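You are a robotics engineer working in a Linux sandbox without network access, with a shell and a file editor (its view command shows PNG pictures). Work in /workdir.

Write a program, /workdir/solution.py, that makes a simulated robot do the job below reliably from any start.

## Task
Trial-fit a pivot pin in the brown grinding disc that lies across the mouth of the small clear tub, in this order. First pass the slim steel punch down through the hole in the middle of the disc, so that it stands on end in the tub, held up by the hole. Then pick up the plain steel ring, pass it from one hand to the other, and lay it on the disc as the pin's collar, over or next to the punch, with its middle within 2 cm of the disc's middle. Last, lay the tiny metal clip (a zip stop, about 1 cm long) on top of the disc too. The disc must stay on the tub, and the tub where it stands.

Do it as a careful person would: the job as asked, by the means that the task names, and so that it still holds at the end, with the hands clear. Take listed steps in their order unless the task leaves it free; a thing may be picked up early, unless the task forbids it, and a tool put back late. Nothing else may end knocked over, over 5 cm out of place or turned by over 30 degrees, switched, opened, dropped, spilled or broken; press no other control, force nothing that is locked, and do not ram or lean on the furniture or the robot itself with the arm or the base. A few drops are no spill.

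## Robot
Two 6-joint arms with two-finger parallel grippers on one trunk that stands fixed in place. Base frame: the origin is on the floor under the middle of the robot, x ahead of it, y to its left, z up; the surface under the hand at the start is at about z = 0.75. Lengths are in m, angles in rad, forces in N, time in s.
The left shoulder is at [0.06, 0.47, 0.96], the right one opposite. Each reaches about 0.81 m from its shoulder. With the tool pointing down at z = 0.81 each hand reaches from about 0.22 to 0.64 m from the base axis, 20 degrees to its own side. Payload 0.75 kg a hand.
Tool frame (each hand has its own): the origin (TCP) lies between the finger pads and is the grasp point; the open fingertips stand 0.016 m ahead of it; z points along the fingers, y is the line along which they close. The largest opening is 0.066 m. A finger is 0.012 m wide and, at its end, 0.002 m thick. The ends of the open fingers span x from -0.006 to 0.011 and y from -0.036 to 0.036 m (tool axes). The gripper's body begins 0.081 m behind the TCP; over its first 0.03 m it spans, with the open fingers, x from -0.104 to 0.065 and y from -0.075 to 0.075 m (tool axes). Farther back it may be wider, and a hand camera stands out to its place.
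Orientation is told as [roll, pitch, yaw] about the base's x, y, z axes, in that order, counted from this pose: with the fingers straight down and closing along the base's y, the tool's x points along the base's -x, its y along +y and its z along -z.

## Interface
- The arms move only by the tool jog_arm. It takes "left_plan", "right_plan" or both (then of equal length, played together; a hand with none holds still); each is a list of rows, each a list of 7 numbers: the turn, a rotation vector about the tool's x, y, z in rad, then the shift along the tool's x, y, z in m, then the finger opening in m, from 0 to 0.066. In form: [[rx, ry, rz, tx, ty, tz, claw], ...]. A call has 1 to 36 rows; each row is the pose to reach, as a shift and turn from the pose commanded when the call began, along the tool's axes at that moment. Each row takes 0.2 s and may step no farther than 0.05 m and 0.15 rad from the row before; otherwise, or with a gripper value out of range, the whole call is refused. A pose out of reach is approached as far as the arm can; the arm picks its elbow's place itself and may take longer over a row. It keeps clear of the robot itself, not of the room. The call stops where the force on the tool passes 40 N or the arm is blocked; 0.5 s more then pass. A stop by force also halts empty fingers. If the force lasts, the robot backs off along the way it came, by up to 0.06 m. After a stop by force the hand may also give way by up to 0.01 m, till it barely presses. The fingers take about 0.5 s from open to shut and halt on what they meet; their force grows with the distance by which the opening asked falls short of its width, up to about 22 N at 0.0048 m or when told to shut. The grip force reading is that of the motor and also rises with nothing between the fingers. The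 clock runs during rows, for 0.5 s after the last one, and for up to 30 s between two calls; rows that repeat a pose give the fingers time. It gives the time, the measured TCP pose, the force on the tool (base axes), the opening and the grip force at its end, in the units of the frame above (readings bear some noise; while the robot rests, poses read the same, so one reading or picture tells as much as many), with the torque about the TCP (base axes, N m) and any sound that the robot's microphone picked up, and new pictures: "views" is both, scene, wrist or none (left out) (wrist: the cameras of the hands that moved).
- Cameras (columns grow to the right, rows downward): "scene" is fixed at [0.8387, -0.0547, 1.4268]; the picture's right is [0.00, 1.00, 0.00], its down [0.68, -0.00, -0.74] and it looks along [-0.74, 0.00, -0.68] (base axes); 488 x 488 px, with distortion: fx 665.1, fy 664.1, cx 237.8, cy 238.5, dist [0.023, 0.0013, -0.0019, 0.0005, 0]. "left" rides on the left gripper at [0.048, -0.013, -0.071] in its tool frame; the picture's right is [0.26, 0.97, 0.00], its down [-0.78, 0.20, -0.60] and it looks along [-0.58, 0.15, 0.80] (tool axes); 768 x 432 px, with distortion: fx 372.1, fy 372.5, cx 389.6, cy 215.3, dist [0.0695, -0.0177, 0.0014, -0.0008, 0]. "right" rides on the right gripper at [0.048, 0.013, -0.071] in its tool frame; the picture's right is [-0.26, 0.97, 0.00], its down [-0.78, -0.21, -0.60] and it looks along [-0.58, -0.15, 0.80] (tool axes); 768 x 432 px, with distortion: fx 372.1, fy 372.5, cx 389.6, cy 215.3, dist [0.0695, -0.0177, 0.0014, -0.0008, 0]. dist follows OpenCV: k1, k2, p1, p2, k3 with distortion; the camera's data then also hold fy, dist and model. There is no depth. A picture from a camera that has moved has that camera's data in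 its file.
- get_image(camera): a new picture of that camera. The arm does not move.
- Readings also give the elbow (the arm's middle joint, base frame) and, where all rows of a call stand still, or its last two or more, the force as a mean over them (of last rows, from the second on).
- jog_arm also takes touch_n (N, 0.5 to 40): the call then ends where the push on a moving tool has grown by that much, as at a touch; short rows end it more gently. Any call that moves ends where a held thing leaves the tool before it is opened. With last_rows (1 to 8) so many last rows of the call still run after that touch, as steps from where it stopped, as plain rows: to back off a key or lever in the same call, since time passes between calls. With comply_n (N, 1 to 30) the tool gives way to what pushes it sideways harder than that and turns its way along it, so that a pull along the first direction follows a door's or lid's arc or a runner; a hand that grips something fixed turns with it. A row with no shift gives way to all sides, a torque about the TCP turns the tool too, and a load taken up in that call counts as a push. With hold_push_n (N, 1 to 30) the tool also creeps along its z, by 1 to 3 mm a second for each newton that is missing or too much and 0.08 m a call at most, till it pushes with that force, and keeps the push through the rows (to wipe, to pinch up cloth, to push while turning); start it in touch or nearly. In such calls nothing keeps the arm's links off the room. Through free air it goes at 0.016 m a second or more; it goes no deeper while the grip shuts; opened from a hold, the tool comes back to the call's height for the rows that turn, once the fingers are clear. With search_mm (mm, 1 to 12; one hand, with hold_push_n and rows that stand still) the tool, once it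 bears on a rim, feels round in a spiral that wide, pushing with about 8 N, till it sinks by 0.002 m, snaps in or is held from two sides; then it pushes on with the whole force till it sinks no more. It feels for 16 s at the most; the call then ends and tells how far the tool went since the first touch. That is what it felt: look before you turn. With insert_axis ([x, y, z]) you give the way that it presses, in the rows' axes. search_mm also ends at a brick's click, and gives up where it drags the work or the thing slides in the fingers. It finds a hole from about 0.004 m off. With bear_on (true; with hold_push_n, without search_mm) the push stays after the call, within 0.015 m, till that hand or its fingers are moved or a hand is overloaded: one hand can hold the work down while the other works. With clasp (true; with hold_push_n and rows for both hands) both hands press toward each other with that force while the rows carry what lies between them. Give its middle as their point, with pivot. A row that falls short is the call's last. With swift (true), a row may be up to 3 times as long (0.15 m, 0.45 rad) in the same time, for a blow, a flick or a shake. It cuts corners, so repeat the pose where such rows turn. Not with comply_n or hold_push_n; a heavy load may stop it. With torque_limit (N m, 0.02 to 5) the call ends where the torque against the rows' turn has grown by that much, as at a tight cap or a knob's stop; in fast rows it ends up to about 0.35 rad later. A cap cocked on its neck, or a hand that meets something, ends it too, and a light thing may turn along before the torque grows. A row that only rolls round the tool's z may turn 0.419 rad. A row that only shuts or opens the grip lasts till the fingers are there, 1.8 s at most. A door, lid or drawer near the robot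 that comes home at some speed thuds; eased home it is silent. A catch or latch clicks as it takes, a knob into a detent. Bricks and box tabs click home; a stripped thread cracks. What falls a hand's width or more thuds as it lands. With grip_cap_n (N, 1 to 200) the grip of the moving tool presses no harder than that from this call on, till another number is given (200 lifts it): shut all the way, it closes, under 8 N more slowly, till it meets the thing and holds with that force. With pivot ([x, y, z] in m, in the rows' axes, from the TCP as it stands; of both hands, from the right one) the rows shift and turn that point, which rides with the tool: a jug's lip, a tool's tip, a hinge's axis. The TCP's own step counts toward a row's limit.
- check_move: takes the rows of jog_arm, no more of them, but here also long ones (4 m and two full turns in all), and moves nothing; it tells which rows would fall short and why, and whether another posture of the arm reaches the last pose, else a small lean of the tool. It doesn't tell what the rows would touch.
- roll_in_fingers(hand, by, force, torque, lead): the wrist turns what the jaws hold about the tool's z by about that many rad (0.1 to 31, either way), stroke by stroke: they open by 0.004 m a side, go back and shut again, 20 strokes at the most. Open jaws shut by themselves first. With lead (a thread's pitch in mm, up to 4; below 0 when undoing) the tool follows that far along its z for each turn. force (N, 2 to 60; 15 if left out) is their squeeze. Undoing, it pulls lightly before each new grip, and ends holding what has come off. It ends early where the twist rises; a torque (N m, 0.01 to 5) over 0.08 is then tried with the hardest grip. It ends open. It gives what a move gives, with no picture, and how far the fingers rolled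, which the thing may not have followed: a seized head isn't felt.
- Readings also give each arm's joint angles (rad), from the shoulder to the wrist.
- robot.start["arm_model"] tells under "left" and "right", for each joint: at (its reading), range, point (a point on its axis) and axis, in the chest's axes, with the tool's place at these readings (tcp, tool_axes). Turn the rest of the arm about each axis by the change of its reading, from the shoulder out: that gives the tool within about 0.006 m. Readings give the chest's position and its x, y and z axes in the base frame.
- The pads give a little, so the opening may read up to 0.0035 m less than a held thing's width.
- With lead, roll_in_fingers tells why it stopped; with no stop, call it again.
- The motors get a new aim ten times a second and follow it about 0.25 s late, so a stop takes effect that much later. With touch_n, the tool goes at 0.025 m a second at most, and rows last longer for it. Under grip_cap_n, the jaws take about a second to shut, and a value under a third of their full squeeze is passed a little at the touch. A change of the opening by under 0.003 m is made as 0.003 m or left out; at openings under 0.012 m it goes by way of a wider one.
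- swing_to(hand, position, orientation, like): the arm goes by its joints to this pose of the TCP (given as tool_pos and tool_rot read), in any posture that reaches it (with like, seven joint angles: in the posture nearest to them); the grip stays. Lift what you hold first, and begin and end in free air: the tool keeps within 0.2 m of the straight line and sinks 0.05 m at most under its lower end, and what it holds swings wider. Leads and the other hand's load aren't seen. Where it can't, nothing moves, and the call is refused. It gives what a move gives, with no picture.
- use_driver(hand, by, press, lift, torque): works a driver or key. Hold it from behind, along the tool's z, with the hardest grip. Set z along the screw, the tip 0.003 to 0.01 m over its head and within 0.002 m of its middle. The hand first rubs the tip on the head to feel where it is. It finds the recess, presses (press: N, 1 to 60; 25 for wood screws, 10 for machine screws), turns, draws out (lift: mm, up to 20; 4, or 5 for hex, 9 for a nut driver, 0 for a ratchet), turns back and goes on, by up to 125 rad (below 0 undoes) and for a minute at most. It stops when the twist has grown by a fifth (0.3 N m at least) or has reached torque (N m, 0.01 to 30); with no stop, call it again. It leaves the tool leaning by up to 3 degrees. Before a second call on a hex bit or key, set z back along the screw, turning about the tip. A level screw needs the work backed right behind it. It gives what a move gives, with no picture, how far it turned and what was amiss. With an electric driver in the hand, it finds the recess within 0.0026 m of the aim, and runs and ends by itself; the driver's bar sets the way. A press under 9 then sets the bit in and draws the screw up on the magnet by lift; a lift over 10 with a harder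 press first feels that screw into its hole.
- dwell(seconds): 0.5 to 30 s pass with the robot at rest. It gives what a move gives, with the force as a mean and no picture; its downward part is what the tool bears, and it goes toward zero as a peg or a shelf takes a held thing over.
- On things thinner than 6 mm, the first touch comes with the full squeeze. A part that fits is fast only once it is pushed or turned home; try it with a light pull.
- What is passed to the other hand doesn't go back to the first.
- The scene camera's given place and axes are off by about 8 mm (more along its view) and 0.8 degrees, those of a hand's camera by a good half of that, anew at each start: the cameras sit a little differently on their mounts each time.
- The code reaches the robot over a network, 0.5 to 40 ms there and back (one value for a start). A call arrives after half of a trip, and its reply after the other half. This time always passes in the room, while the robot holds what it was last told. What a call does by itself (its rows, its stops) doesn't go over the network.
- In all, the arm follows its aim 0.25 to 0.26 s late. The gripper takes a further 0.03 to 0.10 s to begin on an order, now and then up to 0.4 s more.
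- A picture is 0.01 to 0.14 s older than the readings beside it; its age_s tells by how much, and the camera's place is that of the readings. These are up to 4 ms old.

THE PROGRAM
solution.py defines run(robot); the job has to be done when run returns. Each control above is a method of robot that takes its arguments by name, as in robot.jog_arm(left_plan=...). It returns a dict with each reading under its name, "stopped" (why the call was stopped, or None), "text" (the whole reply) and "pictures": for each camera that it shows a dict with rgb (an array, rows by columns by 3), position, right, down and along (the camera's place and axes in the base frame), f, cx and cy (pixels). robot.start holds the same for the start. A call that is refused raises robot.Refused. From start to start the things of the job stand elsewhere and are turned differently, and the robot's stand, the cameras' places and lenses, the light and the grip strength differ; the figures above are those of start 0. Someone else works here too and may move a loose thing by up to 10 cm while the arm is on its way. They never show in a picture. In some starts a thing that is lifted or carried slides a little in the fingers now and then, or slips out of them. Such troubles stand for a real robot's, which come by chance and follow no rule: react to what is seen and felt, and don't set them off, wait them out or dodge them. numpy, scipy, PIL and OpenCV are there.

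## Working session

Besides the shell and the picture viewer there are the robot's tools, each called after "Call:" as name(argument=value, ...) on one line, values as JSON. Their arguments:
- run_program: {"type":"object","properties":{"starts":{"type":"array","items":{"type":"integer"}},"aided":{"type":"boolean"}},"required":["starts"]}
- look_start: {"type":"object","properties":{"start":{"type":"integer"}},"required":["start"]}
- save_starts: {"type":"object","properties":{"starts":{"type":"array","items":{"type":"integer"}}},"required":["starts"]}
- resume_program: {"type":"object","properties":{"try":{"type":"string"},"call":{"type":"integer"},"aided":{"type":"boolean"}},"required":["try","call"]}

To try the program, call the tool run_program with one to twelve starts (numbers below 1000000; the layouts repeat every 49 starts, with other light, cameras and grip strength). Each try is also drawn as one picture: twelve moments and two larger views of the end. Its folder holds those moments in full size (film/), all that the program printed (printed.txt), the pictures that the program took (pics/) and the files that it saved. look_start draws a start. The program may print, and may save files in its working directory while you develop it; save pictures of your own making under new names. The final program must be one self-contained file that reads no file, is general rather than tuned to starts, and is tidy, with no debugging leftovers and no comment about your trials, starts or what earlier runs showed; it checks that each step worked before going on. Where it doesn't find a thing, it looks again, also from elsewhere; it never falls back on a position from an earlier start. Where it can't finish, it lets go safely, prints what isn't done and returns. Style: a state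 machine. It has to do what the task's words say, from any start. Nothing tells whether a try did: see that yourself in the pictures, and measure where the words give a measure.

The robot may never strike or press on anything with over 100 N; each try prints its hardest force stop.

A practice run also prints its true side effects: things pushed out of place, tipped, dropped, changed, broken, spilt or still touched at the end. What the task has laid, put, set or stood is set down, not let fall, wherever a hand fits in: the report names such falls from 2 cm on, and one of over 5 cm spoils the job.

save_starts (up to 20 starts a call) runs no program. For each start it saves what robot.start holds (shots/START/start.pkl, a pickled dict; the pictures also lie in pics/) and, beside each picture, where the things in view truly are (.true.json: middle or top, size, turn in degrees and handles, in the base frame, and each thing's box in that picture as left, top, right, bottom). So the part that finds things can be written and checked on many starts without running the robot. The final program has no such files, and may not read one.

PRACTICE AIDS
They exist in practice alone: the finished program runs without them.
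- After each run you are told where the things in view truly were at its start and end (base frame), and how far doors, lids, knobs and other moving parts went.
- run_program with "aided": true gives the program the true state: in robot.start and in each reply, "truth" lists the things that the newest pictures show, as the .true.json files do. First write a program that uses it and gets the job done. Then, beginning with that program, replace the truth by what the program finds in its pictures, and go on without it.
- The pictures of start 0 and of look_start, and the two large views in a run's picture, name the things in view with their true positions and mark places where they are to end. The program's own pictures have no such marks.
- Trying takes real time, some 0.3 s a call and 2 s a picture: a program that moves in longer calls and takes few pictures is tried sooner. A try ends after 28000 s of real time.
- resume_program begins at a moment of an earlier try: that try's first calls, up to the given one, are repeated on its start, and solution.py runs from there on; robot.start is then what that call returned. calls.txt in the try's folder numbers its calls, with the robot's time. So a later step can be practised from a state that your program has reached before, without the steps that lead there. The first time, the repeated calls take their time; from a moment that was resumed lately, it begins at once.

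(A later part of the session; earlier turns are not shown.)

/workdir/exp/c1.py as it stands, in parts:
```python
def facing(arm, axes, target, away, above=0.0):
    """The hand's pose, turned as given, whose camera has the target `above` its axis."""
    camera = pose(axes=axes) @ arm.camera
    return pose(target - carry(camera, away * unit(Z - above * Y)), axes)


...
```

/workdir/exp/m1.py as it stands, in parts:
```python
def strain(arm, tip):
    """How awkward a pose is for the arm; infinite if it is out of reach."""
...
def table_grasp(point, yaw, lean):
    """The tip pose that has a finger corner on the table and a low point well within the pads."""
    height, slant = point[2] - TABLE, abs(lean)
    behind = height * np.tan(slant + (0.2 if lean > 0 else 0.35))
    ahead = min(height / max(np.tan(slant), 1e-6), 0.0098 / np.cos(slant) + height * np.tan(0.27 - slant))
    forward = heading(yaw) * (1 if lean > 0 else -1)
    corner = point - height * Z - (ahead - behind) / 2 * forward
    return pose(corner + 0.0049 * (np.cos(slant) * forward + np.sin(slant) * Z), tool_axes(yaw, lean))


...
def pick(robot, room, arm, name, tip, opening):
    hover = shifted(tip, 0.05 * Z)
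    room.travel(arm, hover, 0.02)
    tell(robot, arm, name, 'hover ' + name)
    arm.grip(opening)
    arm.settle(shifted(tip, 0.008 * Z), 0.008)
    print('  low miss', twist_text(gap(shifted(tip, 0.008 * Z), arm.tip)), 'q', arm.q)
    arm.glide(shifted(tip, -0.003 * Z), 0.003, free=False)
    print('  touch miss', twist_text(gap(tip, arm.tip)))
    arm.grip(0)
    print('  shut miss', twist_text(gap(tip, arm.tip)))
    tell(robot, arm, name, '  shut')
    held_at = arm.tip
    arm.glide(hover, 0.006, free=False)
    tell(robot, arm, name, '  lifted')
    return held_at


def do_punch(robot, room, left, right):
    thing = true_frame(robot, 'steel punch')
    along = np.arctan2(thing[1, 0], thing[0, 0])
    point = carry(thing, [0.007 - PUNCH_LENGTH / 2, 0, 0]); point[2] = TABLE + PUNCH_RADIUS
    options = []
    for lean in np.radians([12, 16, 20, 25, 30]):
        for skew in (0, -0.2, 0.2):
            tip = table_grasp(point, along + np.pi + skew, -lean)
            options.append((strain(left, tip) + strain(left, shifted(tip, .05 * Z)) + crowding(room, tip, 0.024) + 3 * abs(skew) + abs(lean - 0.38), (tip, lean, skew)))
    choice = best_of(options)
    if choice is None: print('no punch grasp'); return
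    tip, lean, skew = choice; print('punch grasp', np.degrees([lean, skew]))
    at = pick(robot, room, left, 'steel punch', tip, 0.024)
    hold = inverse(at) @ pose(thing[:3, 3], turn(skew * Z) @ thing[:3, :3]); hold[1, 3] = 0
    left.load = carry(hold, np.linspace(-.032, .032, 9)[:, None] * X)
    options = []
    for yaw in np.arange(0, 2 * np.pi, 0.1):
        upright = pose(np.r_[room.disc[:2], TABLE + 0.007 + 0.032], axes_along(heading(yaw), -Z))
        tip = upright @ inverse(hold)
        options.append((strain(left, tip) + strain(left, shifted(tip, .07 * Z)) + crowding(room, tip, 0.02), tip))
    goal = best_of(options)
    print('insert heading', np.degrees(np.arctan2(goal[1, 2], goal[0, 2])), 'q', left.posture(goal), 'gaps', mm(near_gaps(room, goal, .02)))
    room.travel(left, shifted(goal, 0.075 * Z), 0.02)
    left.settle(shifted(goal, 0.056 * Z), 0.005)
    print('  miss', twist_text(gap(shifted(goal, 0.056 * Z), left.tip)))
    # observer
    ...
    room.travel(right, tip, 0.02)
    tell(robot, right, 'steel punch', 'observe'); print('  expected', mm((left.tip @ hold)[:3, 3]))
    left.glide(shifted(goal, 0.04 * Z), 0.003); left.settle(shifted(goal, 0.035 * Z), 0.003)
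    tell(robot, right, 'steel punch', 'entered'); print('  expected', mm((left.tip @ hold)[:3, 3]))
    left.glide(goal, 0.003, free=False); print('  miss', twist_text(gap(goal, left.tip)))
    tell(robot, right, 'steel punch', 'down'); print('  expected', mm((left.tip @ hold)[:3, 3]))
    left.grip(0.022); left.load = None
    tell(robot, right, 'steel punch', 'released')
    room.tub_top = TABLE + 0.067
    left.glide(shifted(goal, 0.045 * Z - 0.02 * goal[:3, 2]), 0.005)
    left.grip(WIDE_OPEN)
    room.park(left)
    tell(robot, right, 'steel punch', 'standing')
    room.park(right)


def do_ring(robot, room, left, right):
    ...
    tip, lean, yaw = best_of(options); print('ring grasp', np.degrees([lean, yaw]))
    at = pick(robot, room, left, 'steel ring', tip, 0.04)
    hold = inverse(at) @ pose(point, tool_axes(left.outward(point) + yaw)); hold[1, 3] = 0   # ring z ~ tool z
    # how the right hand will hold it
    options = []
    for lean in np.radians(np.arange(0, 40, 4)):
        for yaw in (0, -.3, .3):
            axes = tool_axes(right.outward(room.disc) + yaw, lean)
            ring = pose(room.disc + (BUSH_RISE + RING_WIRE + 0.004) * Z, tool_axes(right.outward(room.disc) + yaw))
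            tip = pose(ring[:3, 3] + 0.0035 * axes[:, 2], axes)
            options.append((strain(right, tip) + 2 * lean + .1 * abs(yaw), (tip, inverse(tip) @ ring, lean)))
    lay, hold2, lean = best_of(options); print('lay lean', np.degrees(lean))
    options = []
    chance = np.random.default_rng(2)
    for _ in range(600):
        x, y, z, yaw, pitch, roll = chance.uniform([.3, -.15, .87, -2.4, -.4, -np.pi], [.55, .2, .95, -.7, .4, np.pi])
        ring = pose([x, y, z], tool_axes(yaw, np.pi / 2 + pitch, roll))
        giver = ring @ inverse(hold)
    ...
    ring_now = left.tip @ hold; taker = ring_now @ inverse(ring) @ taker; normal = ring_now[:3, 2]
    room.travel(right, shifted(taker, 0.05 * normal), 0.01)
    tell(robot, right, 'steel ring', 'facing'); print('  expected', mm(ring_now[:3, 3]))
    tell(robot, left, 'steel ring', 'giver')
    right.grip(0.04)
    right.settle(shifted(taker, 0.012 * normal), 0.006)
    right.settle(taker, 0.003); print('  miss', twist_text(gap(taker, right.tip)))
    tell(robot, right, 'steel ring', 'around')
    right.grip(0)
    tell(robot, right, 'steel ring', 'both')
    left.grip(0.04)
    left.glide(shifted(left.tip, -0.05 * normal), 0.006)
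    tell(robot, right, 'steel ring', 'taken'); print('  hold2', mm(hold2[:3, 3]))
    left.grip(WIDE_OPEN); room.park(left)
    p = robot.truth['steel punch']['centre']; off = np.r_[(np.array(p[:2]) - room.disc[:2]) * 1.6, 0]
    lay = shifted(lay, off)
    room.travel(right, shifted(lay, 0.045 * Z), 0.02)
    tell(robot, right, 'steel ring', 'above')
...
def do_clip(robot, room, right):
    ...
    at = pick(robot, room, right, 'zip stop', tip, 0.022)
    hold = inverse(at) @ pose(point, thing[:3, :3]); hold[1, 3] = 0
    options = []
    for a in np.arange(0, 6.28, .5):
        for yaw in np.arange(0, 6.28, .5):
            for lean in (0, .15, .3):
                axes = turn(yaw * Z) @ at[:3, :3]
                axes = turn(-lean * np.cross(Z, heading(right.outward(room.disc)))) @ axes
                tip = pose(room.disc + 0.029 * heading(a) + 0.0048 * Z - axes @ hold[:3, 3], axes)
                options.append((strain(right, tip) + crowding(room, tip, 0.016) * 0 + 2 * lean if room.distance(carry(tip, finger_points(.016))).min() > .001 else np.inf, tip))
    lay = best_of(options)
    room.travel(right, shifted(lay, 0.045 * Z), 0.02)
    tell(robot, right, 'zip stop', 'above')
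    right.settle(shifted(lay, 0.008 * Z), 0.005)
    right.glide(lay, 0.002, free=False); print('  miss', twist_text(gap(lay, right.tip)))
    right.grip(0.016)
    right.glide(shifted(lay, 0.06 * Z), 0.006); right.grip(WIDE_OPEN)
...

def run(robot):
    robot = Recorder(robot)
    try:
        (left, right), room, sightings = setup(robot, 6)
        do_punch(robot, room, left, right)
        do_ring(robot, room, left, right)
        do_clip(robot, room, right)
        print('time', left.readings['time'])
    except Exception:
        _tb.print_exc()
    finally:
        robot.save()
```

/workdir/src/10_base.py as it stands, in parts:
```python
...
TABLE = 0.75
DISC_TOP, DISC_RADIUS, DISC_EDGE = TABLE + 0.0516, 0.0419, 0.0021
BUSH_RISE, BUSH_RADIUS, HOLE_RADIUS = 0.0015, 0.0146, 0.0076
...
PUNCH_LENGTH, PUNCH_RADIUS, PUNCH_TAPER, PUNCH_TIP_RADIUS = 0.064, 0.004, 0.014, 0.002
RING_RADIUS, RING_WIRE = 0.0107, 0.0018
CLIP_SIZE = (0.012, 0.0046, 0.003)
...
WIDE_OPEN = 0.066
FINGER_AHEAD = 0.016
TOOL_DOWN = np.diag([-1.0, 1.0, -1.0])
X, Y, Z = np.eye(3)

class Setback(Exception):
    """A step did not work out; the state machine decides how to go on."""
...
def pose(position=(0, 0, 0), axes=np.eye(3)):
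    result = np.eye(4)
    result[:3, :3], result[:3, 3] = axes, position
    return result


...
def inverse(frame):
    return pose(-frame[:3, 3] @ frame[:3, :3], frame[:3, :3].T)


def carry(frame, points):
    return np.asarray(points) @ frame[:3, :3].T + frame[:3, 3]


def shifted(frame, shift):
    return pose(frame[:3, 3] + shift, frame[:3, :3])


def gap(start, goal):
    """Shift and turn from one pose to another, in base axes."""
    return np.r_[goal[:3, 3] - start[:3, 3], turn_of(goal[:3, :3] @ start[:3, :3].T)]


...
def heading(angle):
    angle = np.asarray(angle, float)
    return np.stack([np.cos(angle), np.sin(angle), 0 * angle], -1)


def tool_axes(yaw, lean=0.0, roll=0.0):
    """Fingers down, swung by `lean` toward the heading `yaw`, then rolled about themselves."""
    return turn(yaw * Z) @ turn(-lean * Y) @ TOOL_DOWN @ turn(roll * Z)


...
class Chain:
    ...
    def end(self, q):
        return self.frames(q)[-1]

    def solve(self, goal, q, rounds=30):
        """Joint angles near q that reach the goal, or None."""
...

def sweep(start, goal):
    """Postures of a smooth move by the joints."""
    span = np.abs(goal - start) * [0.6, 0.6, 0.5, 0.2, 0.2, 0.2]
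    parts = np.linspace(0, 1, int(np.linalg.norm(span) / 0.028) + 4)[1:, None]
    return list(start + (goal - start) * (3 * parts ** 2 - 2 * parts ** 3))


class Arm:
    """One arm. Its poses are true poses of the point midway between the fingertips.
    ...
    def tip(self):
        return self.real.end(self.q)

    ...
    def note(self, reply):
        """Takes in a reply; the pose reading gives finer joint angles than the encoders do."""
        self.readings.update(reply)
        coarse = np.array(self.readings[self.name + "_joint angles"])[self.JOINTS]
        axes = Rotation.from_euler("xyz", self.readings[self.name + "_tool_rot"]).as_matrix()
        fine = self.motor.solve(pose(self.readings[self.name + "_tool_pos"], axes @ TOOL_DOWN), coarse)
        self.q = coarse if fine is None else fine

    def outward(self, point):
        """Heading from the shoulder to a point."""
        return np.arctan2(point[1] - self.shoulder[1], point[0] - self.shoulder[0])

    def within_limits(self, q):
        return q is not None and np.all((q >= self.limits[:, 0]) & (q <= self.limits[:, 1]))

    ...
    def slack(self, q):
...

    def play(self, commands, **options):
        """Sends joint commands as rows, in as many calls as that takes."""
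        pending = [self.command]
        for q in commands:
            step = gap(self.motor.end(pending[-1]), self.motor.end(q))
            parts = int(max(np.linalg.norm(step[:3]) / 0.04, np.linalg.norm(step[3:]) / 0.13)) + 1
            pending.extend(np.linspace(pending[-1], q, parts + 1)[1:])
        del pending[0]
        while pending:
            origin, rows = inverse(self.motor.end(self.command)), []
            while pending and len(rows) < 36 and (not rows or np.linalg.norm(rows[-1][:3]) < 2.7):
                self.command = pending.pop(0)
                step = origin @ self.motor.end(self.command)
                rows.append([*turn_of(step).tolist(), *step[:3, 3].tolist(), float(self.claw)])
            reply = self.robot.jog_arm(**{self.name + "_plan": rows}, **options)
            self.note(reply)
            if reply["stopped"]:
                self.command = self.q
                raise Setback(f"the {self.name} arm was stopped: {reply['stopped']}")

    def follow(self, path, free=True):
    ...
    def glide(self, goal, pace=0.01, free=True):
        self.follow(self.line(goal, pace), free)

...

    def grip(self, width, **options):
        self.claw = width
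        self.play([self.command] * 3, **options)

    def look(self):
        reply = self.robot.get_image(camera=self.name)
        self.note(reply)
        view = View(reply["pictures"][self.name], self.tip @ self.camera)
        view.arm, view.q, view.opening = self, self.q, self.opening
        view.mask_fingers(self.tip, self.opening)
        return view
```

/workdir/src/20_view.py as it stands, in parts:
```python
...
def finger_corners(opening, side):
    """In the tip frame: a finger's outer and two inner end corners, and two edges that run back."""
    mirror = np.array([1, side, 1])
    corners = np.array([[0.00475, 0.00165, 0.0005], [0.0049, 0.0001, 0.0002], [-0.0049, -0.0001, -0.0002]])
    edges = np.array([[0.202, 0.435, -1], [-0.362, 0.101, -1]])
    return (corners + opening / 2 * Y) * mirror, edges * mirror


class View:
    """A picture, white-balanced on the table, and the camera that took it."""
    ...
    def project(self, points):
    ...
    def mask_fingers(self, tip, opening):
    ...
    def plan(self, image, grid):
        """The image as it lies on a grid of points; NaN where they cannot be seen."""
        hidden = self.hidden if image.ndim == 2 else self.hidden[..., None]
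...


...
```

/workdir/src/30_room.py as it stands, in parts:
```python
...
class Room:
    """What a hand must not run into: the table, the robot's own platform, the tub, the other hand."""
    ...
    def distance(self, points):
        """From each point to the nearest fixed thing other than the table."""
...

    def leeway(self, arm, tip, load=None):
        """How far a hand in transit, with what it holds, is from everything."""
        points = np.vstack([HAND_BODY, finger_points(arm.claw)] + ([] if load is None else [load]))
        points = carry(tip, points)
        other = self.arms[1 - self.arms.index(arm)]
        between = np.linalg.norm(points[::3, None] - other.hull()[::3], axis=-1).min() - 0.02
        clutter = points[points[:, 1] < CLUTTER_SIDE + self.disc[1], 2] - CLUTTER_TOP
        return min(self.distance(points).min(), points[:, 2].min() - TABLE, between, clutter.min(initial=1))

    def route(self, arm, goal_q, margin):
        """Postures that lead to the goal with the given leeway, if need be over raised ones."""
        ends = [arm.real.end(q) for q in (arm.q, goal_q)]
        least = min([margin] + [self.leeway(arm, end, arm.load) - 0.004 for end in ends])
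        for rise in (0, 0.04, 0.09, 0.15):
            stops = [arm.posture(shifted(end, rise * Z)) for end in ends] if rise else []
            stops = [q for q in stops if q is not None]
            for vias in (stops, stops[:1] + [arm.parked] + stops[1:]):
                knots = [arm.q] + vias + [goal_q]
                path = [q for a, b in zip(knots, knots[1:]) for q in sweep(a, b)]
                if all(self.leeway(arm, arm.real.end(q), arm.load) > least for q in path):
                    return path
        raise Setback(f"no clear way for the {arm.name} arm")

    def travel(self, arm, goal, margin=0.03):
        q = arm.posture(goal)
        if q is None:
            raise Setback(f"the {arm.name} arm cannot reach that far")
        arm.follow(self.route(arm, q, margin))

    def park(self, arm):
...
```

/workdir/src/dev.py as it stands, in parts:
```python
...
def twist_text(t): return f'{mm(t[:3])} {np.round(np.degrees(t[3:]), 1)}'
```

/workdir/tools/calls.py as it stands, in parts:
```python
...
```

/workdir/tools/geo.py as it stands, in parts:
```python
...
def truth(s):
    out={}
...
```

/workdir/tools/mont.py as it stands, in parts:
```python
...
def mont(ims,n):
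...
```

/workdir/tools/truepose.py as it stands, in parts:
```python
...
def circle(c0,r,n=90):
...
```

View /workdir/view/m.png

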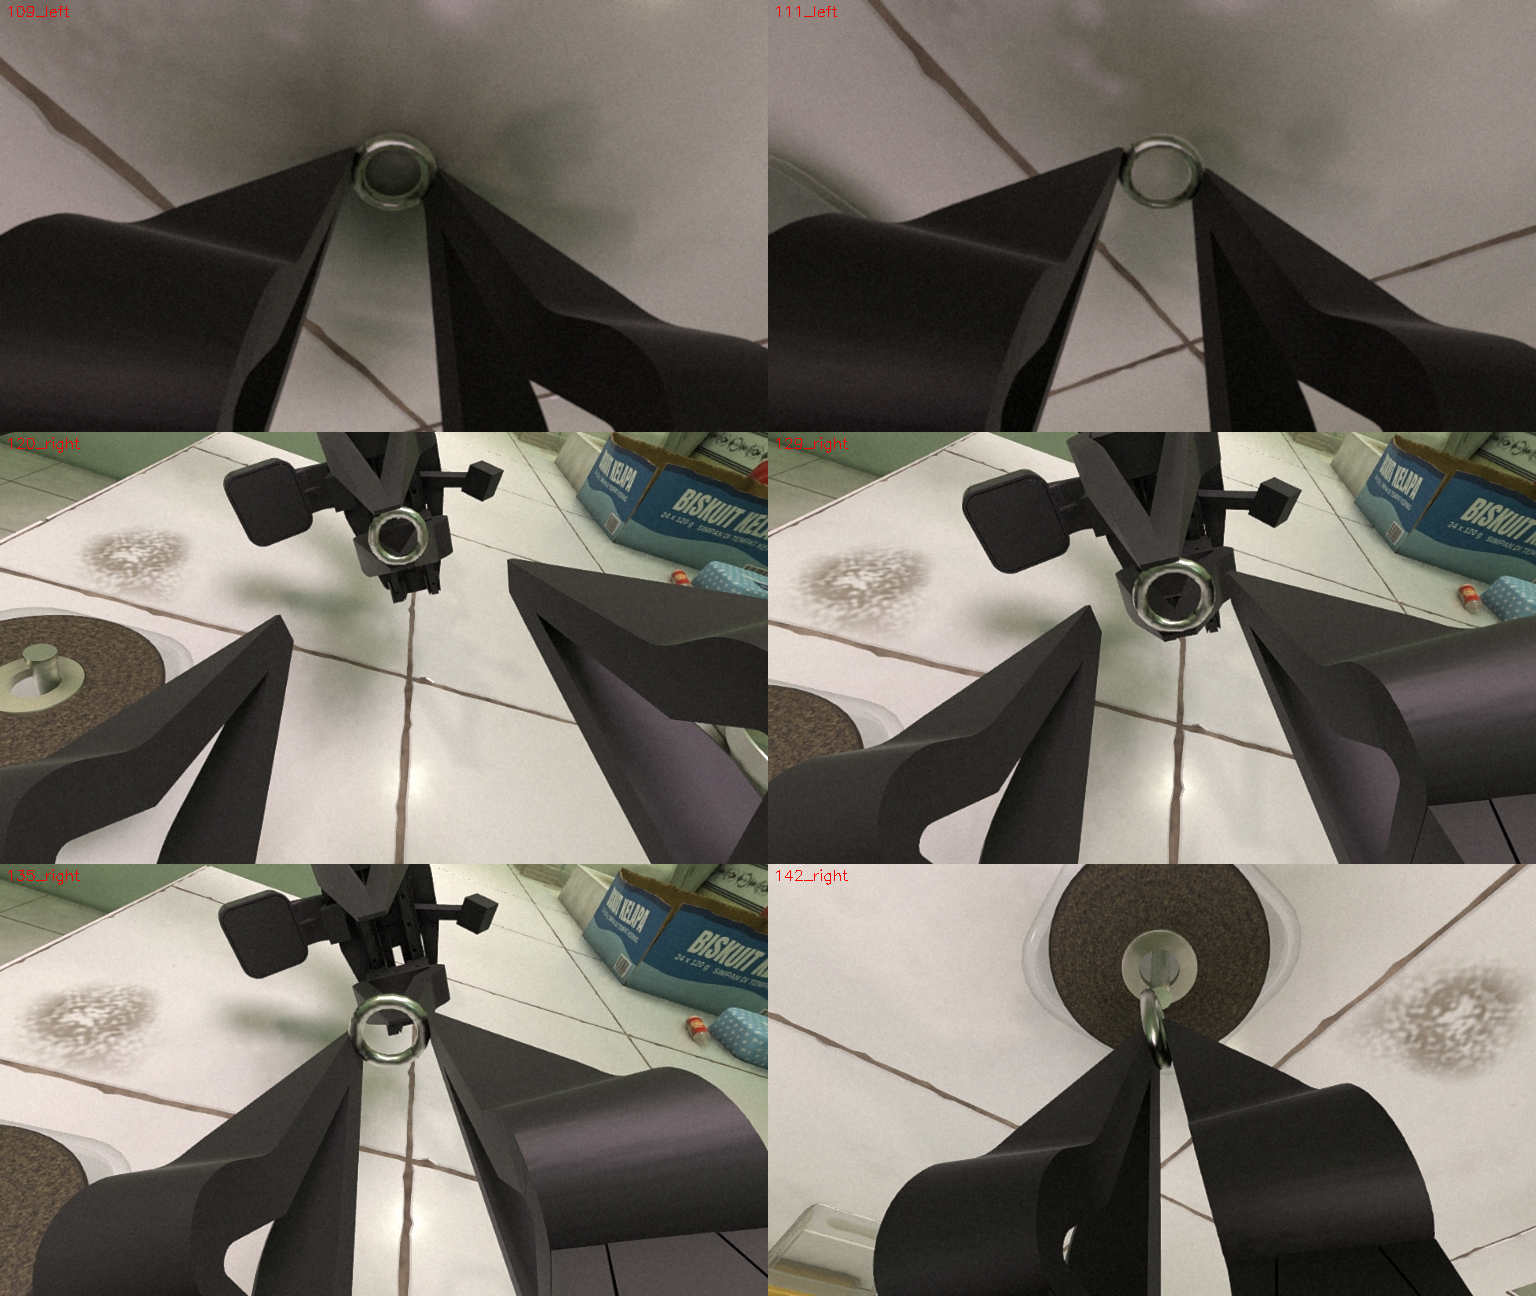

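```bash
cd /workdir; python3 tools/calls.py runs/009_start0 76 119 | cut -c1-200; python3 - <<'EOF'
import pickle
d=pickle.load(open('/workdir/runs/009_start0/log.pkl','rb'))
for i in range(98,112):
    n,kw,r=d['log'][i]; print(i+1,n,r.get('right_opening'),r.get('right_gripper_force'))
print(d['log'][108][2]['text'])
print(d['log'][128][2]['text'])
EOF
```

```text
77 jog_arm left 31 t 224.8 [0.4166, 0.1031, 0.8146] F [-10.7, 12.4, 3.2] q [0.794 0.702 1.342 0.017 1.072 0.017] op 0.0659  
78 get_image left
79 jog_arm left 3 t 226.2 [0.4168, 0.1026, 0.8139] F [-10.1, 10.4, 4.0] q [0.794 0.703 1.34  0.017 1.07  0.017] op 0.04  
80 jog_arm left 8 t 228.4 [0.4185, 0.1021, 0.7726] F [2.8, -4.3, 5.9] q [0.792 0.777 1.354 0.017 0.976 0.014] op 0.04  
81 jog_arm left 3 t 229.6 [0.4173, 0.1035, 0.7728] F [5.7, -7.3, -7.1] q [0.792 0.777 1.356 0.017 0.984 0.014] op 0.04  
82 jog_arm left 6 t 231.3 [0.4173, 0.1035, 0.767] F [0.3, 1.1, 12.0] q [0.792 0.785 1.363 0.016 0.963 0.014] op 0.04  
83 jog_arm left 3 t 232.6 [0.4168, 0.1028, 0.7669] F [-10.4, 11.9, 9.2] q [0.794 0.785 1.361 0.017 0.963 0.021] op 0.0216  
84 get_image left
85 jog_arm left 11 t 235.4 [0.4167, 0.1023, 0.8141] F [-2.1, 2.9, -8.4] q [0.794 0.703 1.342 0.021 1.068 0.017] op 0.0216  
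86 get_image left
87 jog_arm left 36 t 248.1 [0.3285, 0.3638, 1.0359] F [-11.2, 5.4, -5.8] q [ 0.284 -0.213  1.892  0.134  1.492  0.124] op 0.0216  
88 jog_arm left 28 t 254.2 [0.49, 0.0023, 0.9] F [-15.9, 11.5, 7.6] q [0.557 0.955 1.326 1.998 1.196 1.663] op 0.0216  
89 jog_arm left 6 t 256.0 [0.4996, -0.0038, 0.8831] F [-11.4, 8.8, 7.8] q [0.572 1.014 1.299 2.101 1.183 1.738] op 0.0216  
90 jog_arm left 3 t 257.1 [0.4998, -0.004, 0.8816] F [-16.5, 11.4, 8.7] q [0.572 1.018 1.295 2.101 1.182 1.738] op 0.0216  
91 jog_arm left 3 t 258.3 [0.4999, -0.0041, 0.8811] F [12.9, -9.2, -11.1] q [0.572 1.018 1.295 2.098 1.178 1.744] op 0.0216  
92 jog_arm right 34 t 265.7 [0.5025, -0.0794, 0.8783] F [-13.3, -6.2, 6.6] q [0.405 0.874 1.438 1.728 1.216 0.333] op 0.0659  
93 get_image right
94 get_image left
95 jog_arm right 3 t 267.1 [0.5034, -0.079, 0.8786] F [-9.5, -4.6, 5.6] q [0.405 0.878 1.433 1.728 1.216 0.339] op 0.04  
96 jog_arm right 9 t 269.5 [0.5001, -0.0421, 0.8743] F [-16.0, -10.2, 7.7] q [0.475 0.918 1.356 1.758 1.154 0.367] op 0.04  
97 jog_arm right 3 t 270.6 [0.5009, -0.0412, 0.8772] F [12.7, 7.4, -9.2] q [0.476 0.916 1.354 1.766 1.154 0.354] op 0.04  
98 jog_arm right 3 t 271.8 [0.5018, -0.0432, 0.8771] F [10.1, 6.3, -10.9] q [0.471 0.915 1.356 1.759 1.155 0.367] op 0.04  
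99 jog_arm right 3 t 272.9 [0.5017, -0.0433, 0.8767] F [-8.3, -4.7, 4.9] q [0.471 0.916 1.354 1.758 1.157 0.367] op 0.04  
100 jog_arm right 7 t 274.9 [0.4998, -0.031, 0.8749] F [-13.5, -8.6, 5.6] q [0.494 0.93  1.326 1.763 1.136 0.374] op 0.04  
101 jog_arm right 3 t 276.0 [0.4998, -0.0307, 0.8749] F [-14.8, -8.9, 6.7] q [0.494 0.93  1.326 1.763 1.136 0.374] op 0.04  
102 get_image right
103 jog_arm right 3 t 277.4 [0.5018, -0.0309, 0.8765] F [-6.6, -5.7, 5.3] q [0.494 0.93  1.325 1.773 1.134 0.374] op 0.0212  
104 get_image right
105 jog_arm left 3 t 279.7 [0.4989, -0.0043, 0.8841] F [2.3, -0.7, -1.1] q [0.574 1.009 1.3   2.091 1.176 1.745] op 0.0396  
106 jog_arm left 11 t 282.5 [0.4954, 0.0451, 0.8783] F [13.8, -8.3, -10.4] q [0.492 0.955 1.456 2.056 1.278 1.681] op 0.0396  
107 get_image right
108 jog_arm left 3 t 284.7 [0.4953, 0.0452, 0.8782] F [1.8, -0.4, -1.3] q [0.492 0.955 1.456 2.056 1.278 1.681] op 0.0659  
109 jog_arm left 30 t 291.4 [0.3339, 0.3363, 1.0262] F [14.2, -5.1, 3.3] q [ 0.295 -0.145  1.869  0.246  1.478  0.223] op 0.0659  
110 jog_arm left 9 t 293.7 [0.3211, 0.4016, 1.0462] F [13.4, -4.8, 3.7] q [ 0.255 -0.293  1.927  0.002  1.508  0.012] op 0.0659  
111 jog_arm right 36 t 301.6 [0.3209, -0.3989, 1.044] F [-8.3, -3.6, -1.9] q [ 0.264 -0.288  1.929  0.002  1.504  0.007] op 0.0032  
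112 jog_arm right 32 t 308.5 [0.3847, -0.0479, 0.8631] F [-11.6, -17.2, 0.5] q [ 0.922  0.695  1.178 -0.017  1.227  0.066] op 0.0032  
113 get_image right
114 jog_arm right 7 t 310.5 [0.386, -0.0476, 0.8384] F [2.4, 4.3, 6.5] q [ 0.918  0.731  1.201 -0.014  1.169  0.065] op 0.0032  
115 jog_arm right 3 t 311.7 [0.3864, -0.0467, 0.8389] F [-12.5, -17.1, 1.6] q [ 0.918  0.733  1.194 -0.014  1.173  0.065] op 0.0032  
116 get_image right
117 jog_arm right 9 t 314.1 [0.3855, -0.0472, 0.8218] F [2.3, 2.8, 8.1] q [ 0.92   0.756  1.211 -0.014  1.136  0.063] op 0.0032  
118 jog_arm right 3 t 315.4 [0.3856, -0.0468, 0.82] F [2.9, 2.2, 5.8] q [ 0.92   0.757  1.216 -0.014  1.126  0.063] op 0.0342  
119 jog_arm right 12 t 318.4 [0.387, -0.0432, 0.8804] F [-0.9, -0.8, -9.3] q [ 0.922  0.688  1.131 -0.016  1.271  0.063] op 0.0342  
120 jog_arm right 3 t 319.7 [0.3872, -0.0428, 0.8836] F [0.3, -0.6, -8.5] q [ 0.922  0.682  1.131 -0.014  1.271  0.063] op 0.0659  
99 jog_arm 0.04 0.1
100 jog_arm 0.04 0.1
101 jog_arm 0.04 0.1
102 get_image None None
103 jog_arm 0.0212 21.6
104 get_image None None
105 jog_arm 0.0212 21.9
106 jog_arm 0.0212 21.9
107 get_image None None
108 jog_arm 0.0212 21.6
109 jog_arm 0.0212 21.7
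110 jog_arm 0.0212 21.6
111 jog_arm 0.0032 22.2
112 jog_arm 0.0032 21.9
time: 291.4
left_tool_pos: [0.3339, 0.3363, 1.0262]
left_tool_rot: [-0.223, 0.116, -0.052]
left_wrist_force: [14.2, -5.1, 3.3]
left_wrist_torque: [-0.12, -0.09, 0.07]
left_opening: 0.0659
left_gripper_force: 0.1
left_joint angles: [0.295, -0.145, 0.0, 1.869, 0.246, 1.478, 0.223]
left_elbow: [0.075, 0.4649, 1.2651]
right_tool_pos: [0.501, -0.0296, 0.8744]
right_tool_rot: [1.304, 1.061, -0.202]
right_wrist_force: [-3.6, -2.6, 4.1]
right_wrist_torque: [0.12, 0.03, 0.12]
right_opening: 0.0212
right_gripper_force: 21.7
right_joint angles: [0.497, 0.935, 0.0, 1.323, 1.775, 1.133, 0.374]
right_elbow: [0.303, -0.338, 1.09]
left joints allow a turn about the tool's z of: [3.142, -2.793]
chest position: [0.0002, 0.0, 0.9601]
chest axes: [[1.0, 0.0, 0.0], [0.0, 1.0, 0.0], [0.0, 0.0, 1.0]]
time: 334.1
left_tool_pos: [0.3187, 0.4029, 1.047]
left_tool_rot: [0.005, -0.005, -0.248]
left_wrist_force: [4.0, -1.6, 2.8]
left_mean force: [3.78, -0.84, 0.03]
left_wrist_torque: [0.07, 0.37, 0.07]
left_opening: 0.0659
left_gripper_force: 0.0
left_joint angles: [0.257, -0.305, 0.0, 1.934, -0.005, 1.508, 0.009]
left_elbow: [0.028, 0.478, 1.264]
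right_tool_pos: [0.4152, -0.2595, 0.7662]
right_tool_rot: [-0.045, 0.017, 2.305]
right_wrist_force: [-1.2, -1.0, -1.4]
right_mean force: [-0.6, 0.01, 17.36]
right_wrist_torque: [0.01, 0.14, -0.03]
right_opening: 0.0076
right_gripper_force: 0.0
right_joint angles: [0.539, 0.529, 0.0, 1.881, -0.016, 0.682, -1.756]
right_elbow: [0.234, -0.3661, 1.1888]
right joints allow a turn about the tool's z of: [4.712, -1.222]
chest position: [0.0002, 0.0, 0.9601]
chest axes: [[1.0, 0.0, 0.0], [0.0, 1.0, 0.0], [0.0, 0.0, 1.0]]
stops so far: 1, the hardest at 40 N
stopped in row 1 (right hand): the force on the tool passed its limit at 40 N (the readings are from after the stop); the commanded pose is now the measured one
```

```bash
cd /workdir; cat > tools/ld.py <<'EOF'
import pickle,sys,os,time
sys.path.insert(0,'/workdir/tools')
from mont import mont
for f in sorted(os.listdir('/workdir/src')):
    if f[:2].isdigit(): exec(compile(open('/workdir/src/'+f).read(),'/workdir/src/'+f,'exec'))
np.set_printoptions(suppress=True,linewidth=200,precision=2)
def mm(v): return np.round(np.asarray(v)*1e3,1)
def load(d):
    L=pickle.load(open(d+'/log.pkl','rb')); out=[]
    for m in L['marks']:
        pic=L['log'][m['call']][2]['pictures'][m['arm']]
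        v=View(pic,m['pose']); v.raw=pic['rgb']; v.tag=m['tag'].strip(); v.tip=m['tip']; v.opening=m['opening']; v.truth=m['truth']; v.name=m['arm']; v.call=m['call']+1
        v.mask_fingers(v.tip,v.opening); out.append(v)
    return out
def crop(v,P,half,zoom,marks=(),gain=1.):
    c=np.int32(np.round(v.project(P))); im=cv2.copyMakeBorder(v.raw[...,::-1],half+300,half+300,half+300,half+300,0); c=np.clip(c,-250,[1000,700])
    im=im[c[1]+300:c[1]+300+2*half,c[0]+300:c[0]+300+2*half]; im=cv2.resize(np.uint8(np.clip(im*gain,0,255)),None,fx=zoom,fy=zoom,interpolation=cv2.INTER_CUBIC)
    for pts,col in marks:
        for u in v.project(pts): cv2.circle(im,tuple(np.int32(np.round(((u-c+half+.5)*zoom-.5)*16))),16,col,-1,cv2.LINE_AA,4)
    return im
EOF
cat > tools/a5.py <<'EOF'
exec(open('/workdir/tools/ld.py').read())
V=load('runs/009_start0'); print([(i,v.tag) for i,v in enumerate(V) if v.tag!='cal'])
ims=[]
for v in V:
    if v.call in(84,86,102,104,107):
        P=np.array(v.truth['steel ring']['centre']); print(v.truth['steel ring'])
        a=heading(np.linspace(0,6.283,36,endpoint=False))
        fc=np.vstack([finger_corners(v.opening,s)[0] for s in(-1,1)])
        ims.append(crop(v,v.tip[:3,3],70,4,[(carry(v.tip,a*.0114),(0,0,255)),(carry(v.tip,fc),(0,255,255))],1.5))
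cv2.imwrite('view/m.png',mont(ims,3))
EOF
python3 tools/a5.py
```

```text
[(0, ''), (1, ''), (14, 'hover steel punch'), (15, 'shut'), (16, 'lifted'), (17, 'observe'), (18, 'entered'), (19, 'down'), (20, 'released'), (21, 'standing'), (22, 'hover steel ring'), (23, 'shut'), (24, 'lifted'), (25, 'facing'), (26, 'giver'), (27, 'around'), (28, 'both'), (29, 'taken'), (30, 'above'), (31, 'just above'), (32, 'laid'), (33, 'hover zip stop')]
{'name': 'steel ring', 'centre': [0.415, 0.11, 0.752], 'size': [0.025, 0.025, 0.006], 'yaw': -170.0, 'tilt': 0, 'foot_top_z': [0.749, 0.755]}
{'name': 'steel ring', 'centre': [0.415, 0.109, 0.799], 'size': [0.025, 0.025, 0.006], 'yaw': -170.0, 'tilt': 0, 'foot_top_z': [0.797, 0.802]}
{'name': 'steel ring', 'centre': [0.502, -0.019, 0.89], 'size': [0.025, 0.025, 0.006], 'yaw': 0.0, 'tilt': 95, 'foot_top_z': [0.873, 0.906]}
{'name': 'steel ring', 'centre': [0.501, -0.02, 0.889], 'size': [0.025, 0.025, 0.006], 'yaw': 0.0, 'tilt': 95, 'foot_top_z': [0.873, 0.906]}
{'name': 'steel ring', 'centre': [0.5, -0.019, 0.888], 'size': [0.025, 0.025, 0.006], 'yaw': 0.0, 'tilt': 95, 'foot_top_z': [0.872, 0.905]}
```

View /workdir/view/m.png

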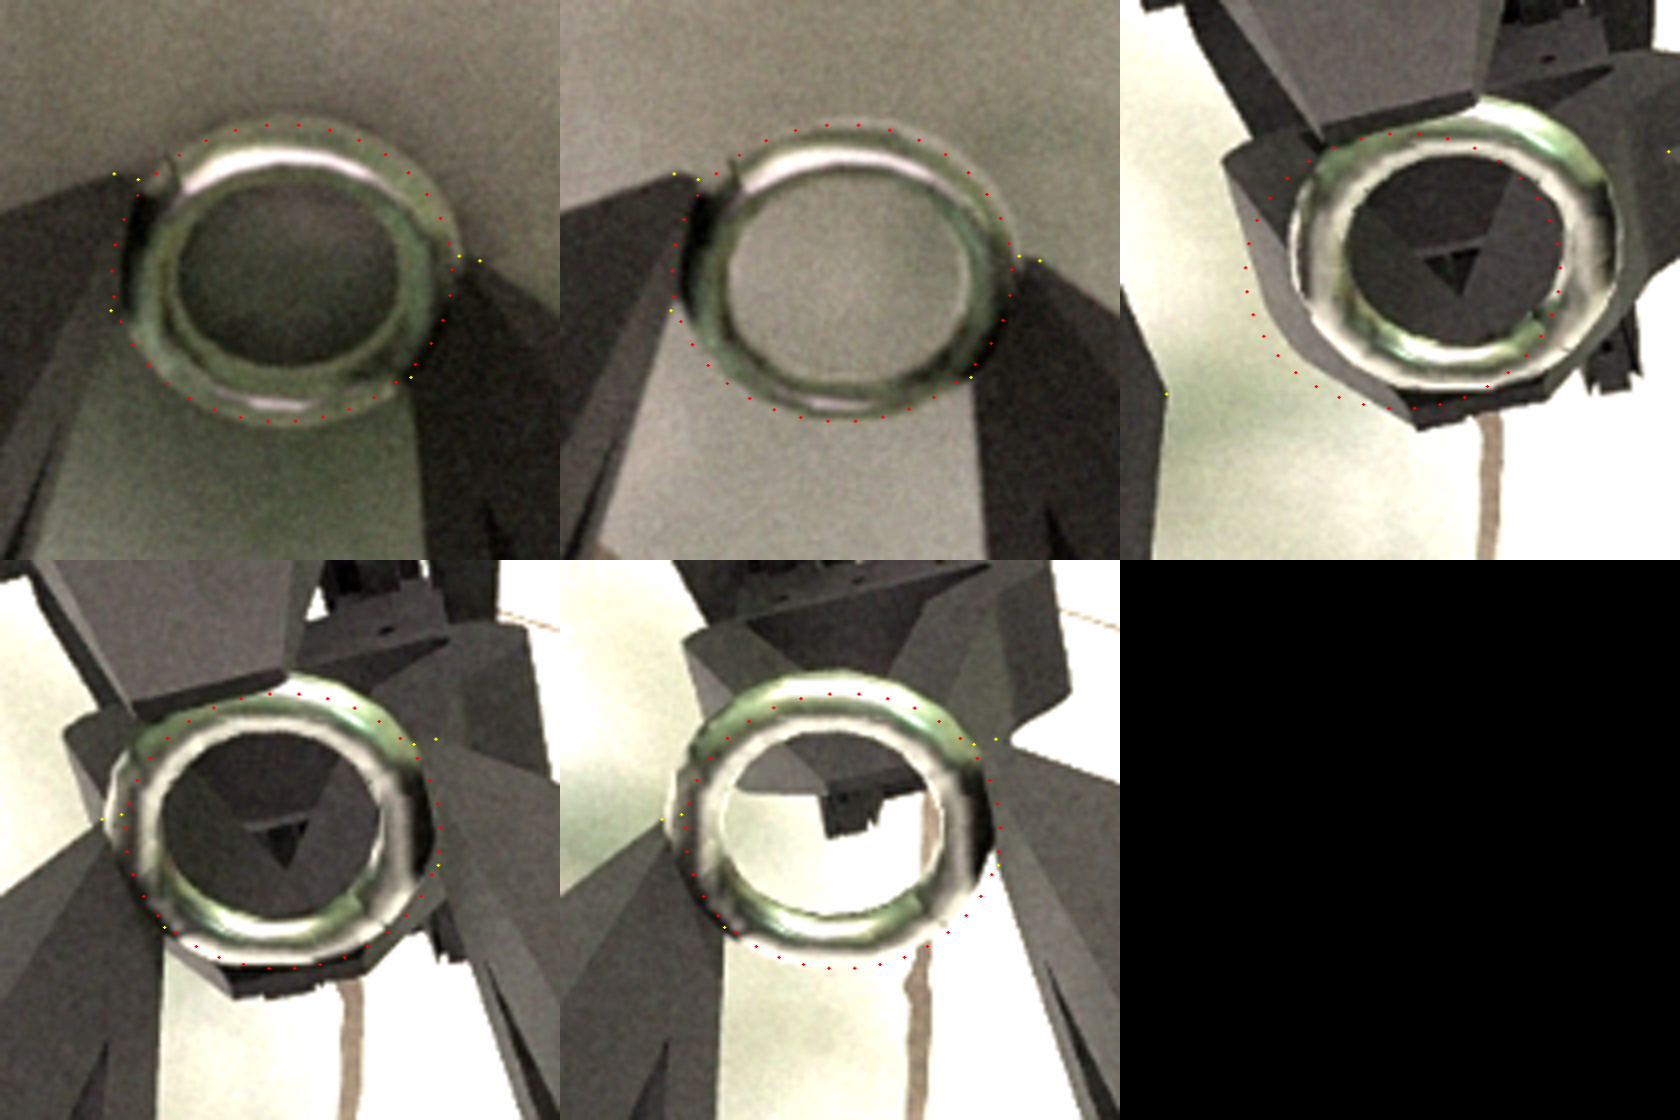

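```bash
cd /workdir
python3 - <<'EOF'
p='/workdir/src/10_base.py'; s=open(p).read()
s=s.replace("RING_RADIUS, RING_WIRE = 0.0107, 0.0018","RING_RADIUS, RING_WIRE = 0.0096, 0.0016")
s=s.replace("FINGER_AHEAD = 0.016\n","FINGER_AHEAD = 0.016\nPAD_AHEAD = 0.0014  # the pads touch this much before the visible fingertips do\n")
s=s.replace('''    def grip(self, width, **options):
        self.claw = width
        self.play([self.command] * 3, **options)
''','''    def grip(self, width, steps=1):
        """Opens or shuts the fingers, the more slowly the more steps it takes."""
        widths = np.linspace(self.opening, width, steps + 1)[1:].tolist() + [width] * 2
        self.claw = width
        self.send([[0, 0, 0, 0, 0, 0, min(float(w), WIDE_OPEN)] for w in widths])

    def relax(self):
        """Lets the commands lie in the middle of the slack, so that the hand presses on nothing."""
        self.play([self.q - self.slack(self.q).mean(0)] * 2)
''')
s=s.replace('''    def play(self, commands, **options):''','''    def send(self, rows):
        reply = self.robot.jog_arm(**{self.name + "_plan": rows})
        self.note(reply)
        if reply["stopped"]:
            self.command = self.q
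            raise Setback(f"the {self.name} arm was stopped: {reply['stopped']}")

    def play(self, commands):''')
s=s.replace('''            reply = self.robot.jog_arm(**{self.name + "_plan": rows}, **options)
            self.note(reply)
            if reply["stopped"]:
                self.command = self.q
                raise Setback(f"the {self.name} arm was stopped: {reply['stopped']}")
''','''            self.send(rows)
''')
open(p,'w').write(s)
p='/workdir/src/30_room.py'; s=open(p).read()
a=s.index("    def route("); b=s.index("    def travel(")
s=s[:a]+'''    def arch(self, arm, start, goal, margin):
        """The lowest arch between two postures that keeps the given leeway, or None."""
        least = min([margin] + [self.leeway(arm, arm.real.end(q)) - 0.004 for q in (start, goal)])
        for rise in (0, 0.015, 0.03, 0.05, 0.08, 0.12):
            knots, path = sweep(start, goal, 2 * rise), []
            for part, q in zip(np.linspace(0, 1, len(knots) + 1)[1:], knots):
                tip = shifted(arm.real.end(q), rise * np.sin(np.pi / 2 * min(1, 4 * part, 4 - 4 * part)) * Z)
                q = arm.real.solve(tip, q)
                if not arm.within_limits(q, 0.06) or self.leeway(arm, tip) < least:
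                    break
                path.append(q)
            else:
                return path
        return None

    def route(self, arm, goal, margin):
        """Postures that lead to the goal, if need be by way of the parking place."""
        for knots in ([arm.q, goal], [arm.q, arm.parked, goal]):
            legs = [self.arch(arm, a, b, margin) for a, b in zip(knots, knots[1:])]
            if all(legs):
                return sum(legs, [])
        raise Setback(f"no clear way for the {arm.name} arm")

'''+s[b:]
s=s.replace("def leeway(self, arm, tip, load=None):","def leeway(self, arm, tip):").replace("([] if load is None else [load])","([] if arm.load is None else [arm.load])")
open(p,'w').write(s)
p='/workdir/src/10_base.py'; s=open(p).read()
s=s.replace('''def sweep(start, goal):''','''def sweep(start, goal, detour):''').replace("int(np.linalg.norm(span) / 0.028)","int((np.linalg.norm(span) + detour) / 0.028)")
s=s.replace('''    def within_limits(self, q):
        return q is not None and np.all((q >= self.limits[:, 0]) & (q <= self.limits[:, 1]))''','''    def within_limits(self, q, grace=0.0):
        return q is not None and np.all((q >= self.limits[:, 0] - grace) & (q <= self.limits[:, 1] + grace))''')
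open(p,'w').write(s)

p='/workdir/exp/m1.py'; s=open(p).read()
s=s.replace("    return pose(corner + 0.0049 * (np.cos(slant) * forward + np.sin(slant) * Z), tool_axes(yaw, lean))",
"    end = pose(corner + 0.0049 * (np.cos(slant) * forward + np.sin(slant) * Z), tool_axes(yaw, lean))\n    return end @ pose(-PAD_AHEAD * Z)")
s=s.replace("""    arm.glide(shifted(tip, -0.003 * Z), 0.003, free=False)
    print('  touch miss', twist_text(gap(tip, arm.tip)))
    arm.grip(0)""","""    arm.glide(shifted(tip, -0.002 * Z), 0.002, free=False)
    print('  touch miss', twist_text(gap(tip, arm.tip)), arm.readings[arm.name + '_wrist_force'])
    arm.relax()
    print('  relaxed miss', twist_text(gap(tip, arm.tip)), arm.readings[arm.name + '_wrist_force'])
    arm.grip(0, 6)""")
s=s.replace("np.r_[room.disc[:2], TABLE + 0.007 + 0.032]","np.r_[room.disc[:2], TABLE + 0.009 + 0.032]").replace("TABLE + 0.067","TABLE + 0.069")
s=s.replace("(BUSH_RISE + RING_WIRE + 0.004) * Z","(BUSH_RISE + 0.007 + 0.003) * Z").replace("0.0035 * axes[:, 2]","0.007 * axes[:, 2]")
s=s.replace("    right.grip(0)\n","    right.relax(); left.relax(); right.grip(0, 6)\n")
s=s.replace("0.0048 * Z - axes","0.0050 * Z - axes")
s=s.replace("""        do_punch(robot, room, left, right)
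""","""        survey(room, left, 0.30, 0.0, 0.36); survey(room, right, 0.25, -0.42, -0.05)
        do_punch(robot, room, left, right)
""")
s=s.replace("def run(robot):",'''def survey(room, arm, away, low, high):
    cells = np.array([[x, y, TABLE] for x in np.arange(0.27, 0.70, 0.02) for y in np.arange(low, high, 0.02)])
    cells = cells[(np.linalg.norm(cells[:, :2] - arm.shoulder[:2], axis=1) < 0.7) & (room.distance(cells) > 0.01)]
    last = arm.look() if arm.opening < 0.06 else None
    model = View(arm.robot.start['pictures'][arm.name]); model.mask_fingers(model.pose @ inverse(arm.camera), WIDE_OPEN)
    tips, covers = [], []
    for target in cells[::3]:
        tip = facing(arm, tool_axes(arm.outward(target)), target, away, 0.15)
        if strain(arm, tip) < 0.3 and room.leeway(arm, tip) > 0.025:
            model.pose = tip @ arm.camera
            ring = cells[:, None] + 0.02 * heading(np.arange(4) * np.pi / 2)
            covers.append(np.isfinite(model.plan(model.hidden, ring)).all(1) & (np.linalg.norm(cells - model.eye, axis=1) < 1.3 * away))
            tips.append(tip)
    covers, todo = np.array(covers), np.ones(len(cells), bool)
    arm.tag = 'survey'; n = 0
    while todo.mean() > 0.04 and n < 7:
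        best = (covers & todo).sum(1).argmax(); todo &= ~covers[best]; n += 1
        room.travel(arm, tips[best]); arm.look()
    print('survey', arm.name, n, 'left over %.2f' % todo.mean())
    room.park(arm)


def run(robot):''')
open(p,'w').write(s)
EOF
tools/build.sh solution.py src/10_base.py src/20_view.py src/30_room.py src/dev.py exp/c1.py exp/m1.py
cat > tools/t_plan.py <<'EOF'
import pickle,time
exec(open('solution.py').read())
class R: pass
d=pickle.load(open('shots/0/start.pkl','rb')); r=R(); r.start=d; rd=dict(d)
arms=[Arm(r,rd,n) for n in('left','right')]; room=Room(arms); room.disc=np.array([.383,-.06,DISC_TOP])
def follow(self,path,free=True): print(self.name,len(path),path[-1],self.real.end(path[-1])[:3,3]); self.q=path[-1]
Arm.follow=follow; Arm.look=lambda s:None
for a in arms: a.q=a.parked
t=time.time(); survey(room,arms[0],.3,0,.36); survey(room,arms[1],.25,-.42,-.05); print(time.time()-t)
EOF
python3 tools/t_plan.py
```

```text
left 21 [0.79 0.31 1.55 0.   1.29 0.05] [0.37 0.16 0.93]
left 15 [ 1.06 -0.01  1.99  0.    1.17  0.07] [0.22 0.18 0.93]
left 29 [0.53 0.68 0.94 0.   1.53 0.04] [0.52 0.2  0.93]
left 37 [ 0.71 -0.4   2.37  0.    1.17  0.11] [0.22 0.33 0.93]
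left 31 [0.69 0.53 1.2  0.   1.42 0.05] [0.45 0.15 0.93]
survey left 5 left over 0.03
left 26 [ 0.26 -0.3   1.93  0.    1.51  0.01] [0.32 0.4  1.03]
right 16 [0.67 0.15 1.94 0.   1.05 0.05] [ 0.35 -0.24  0.88]
right 19 [0.41 0.58 1.25 0.   1.31 0.03] [ 0.52 -0.27  0.88]
right 31 [ 0.9  -0.21  2.37  0.    0.98  0.07] [ 0.21 -0.28  0.88]
right 31 [0.6  0.62 1.19 0.   1.33 0.03] [ 0.49 -0.18  0.88]
right 14 [0.68 0.31 1.7  0.   1.13 0.04] [ 0.39 -0.21  0.88]
right 16 [ 1.   -0.06  2.21  0.    0.99  0.06] [ 0.22 -0.22  0.88]
right 23 [0.41 0.43 1.51 0.   1.2  0.04] [ 0.48 -0.29  0.88]
survey right 7 left over 0.08
right 20 [ 0.26 -0.29  1.93  0.    1.51  0.01] [ 0.32 -0.4   1.03]
0.7257587909698486
```

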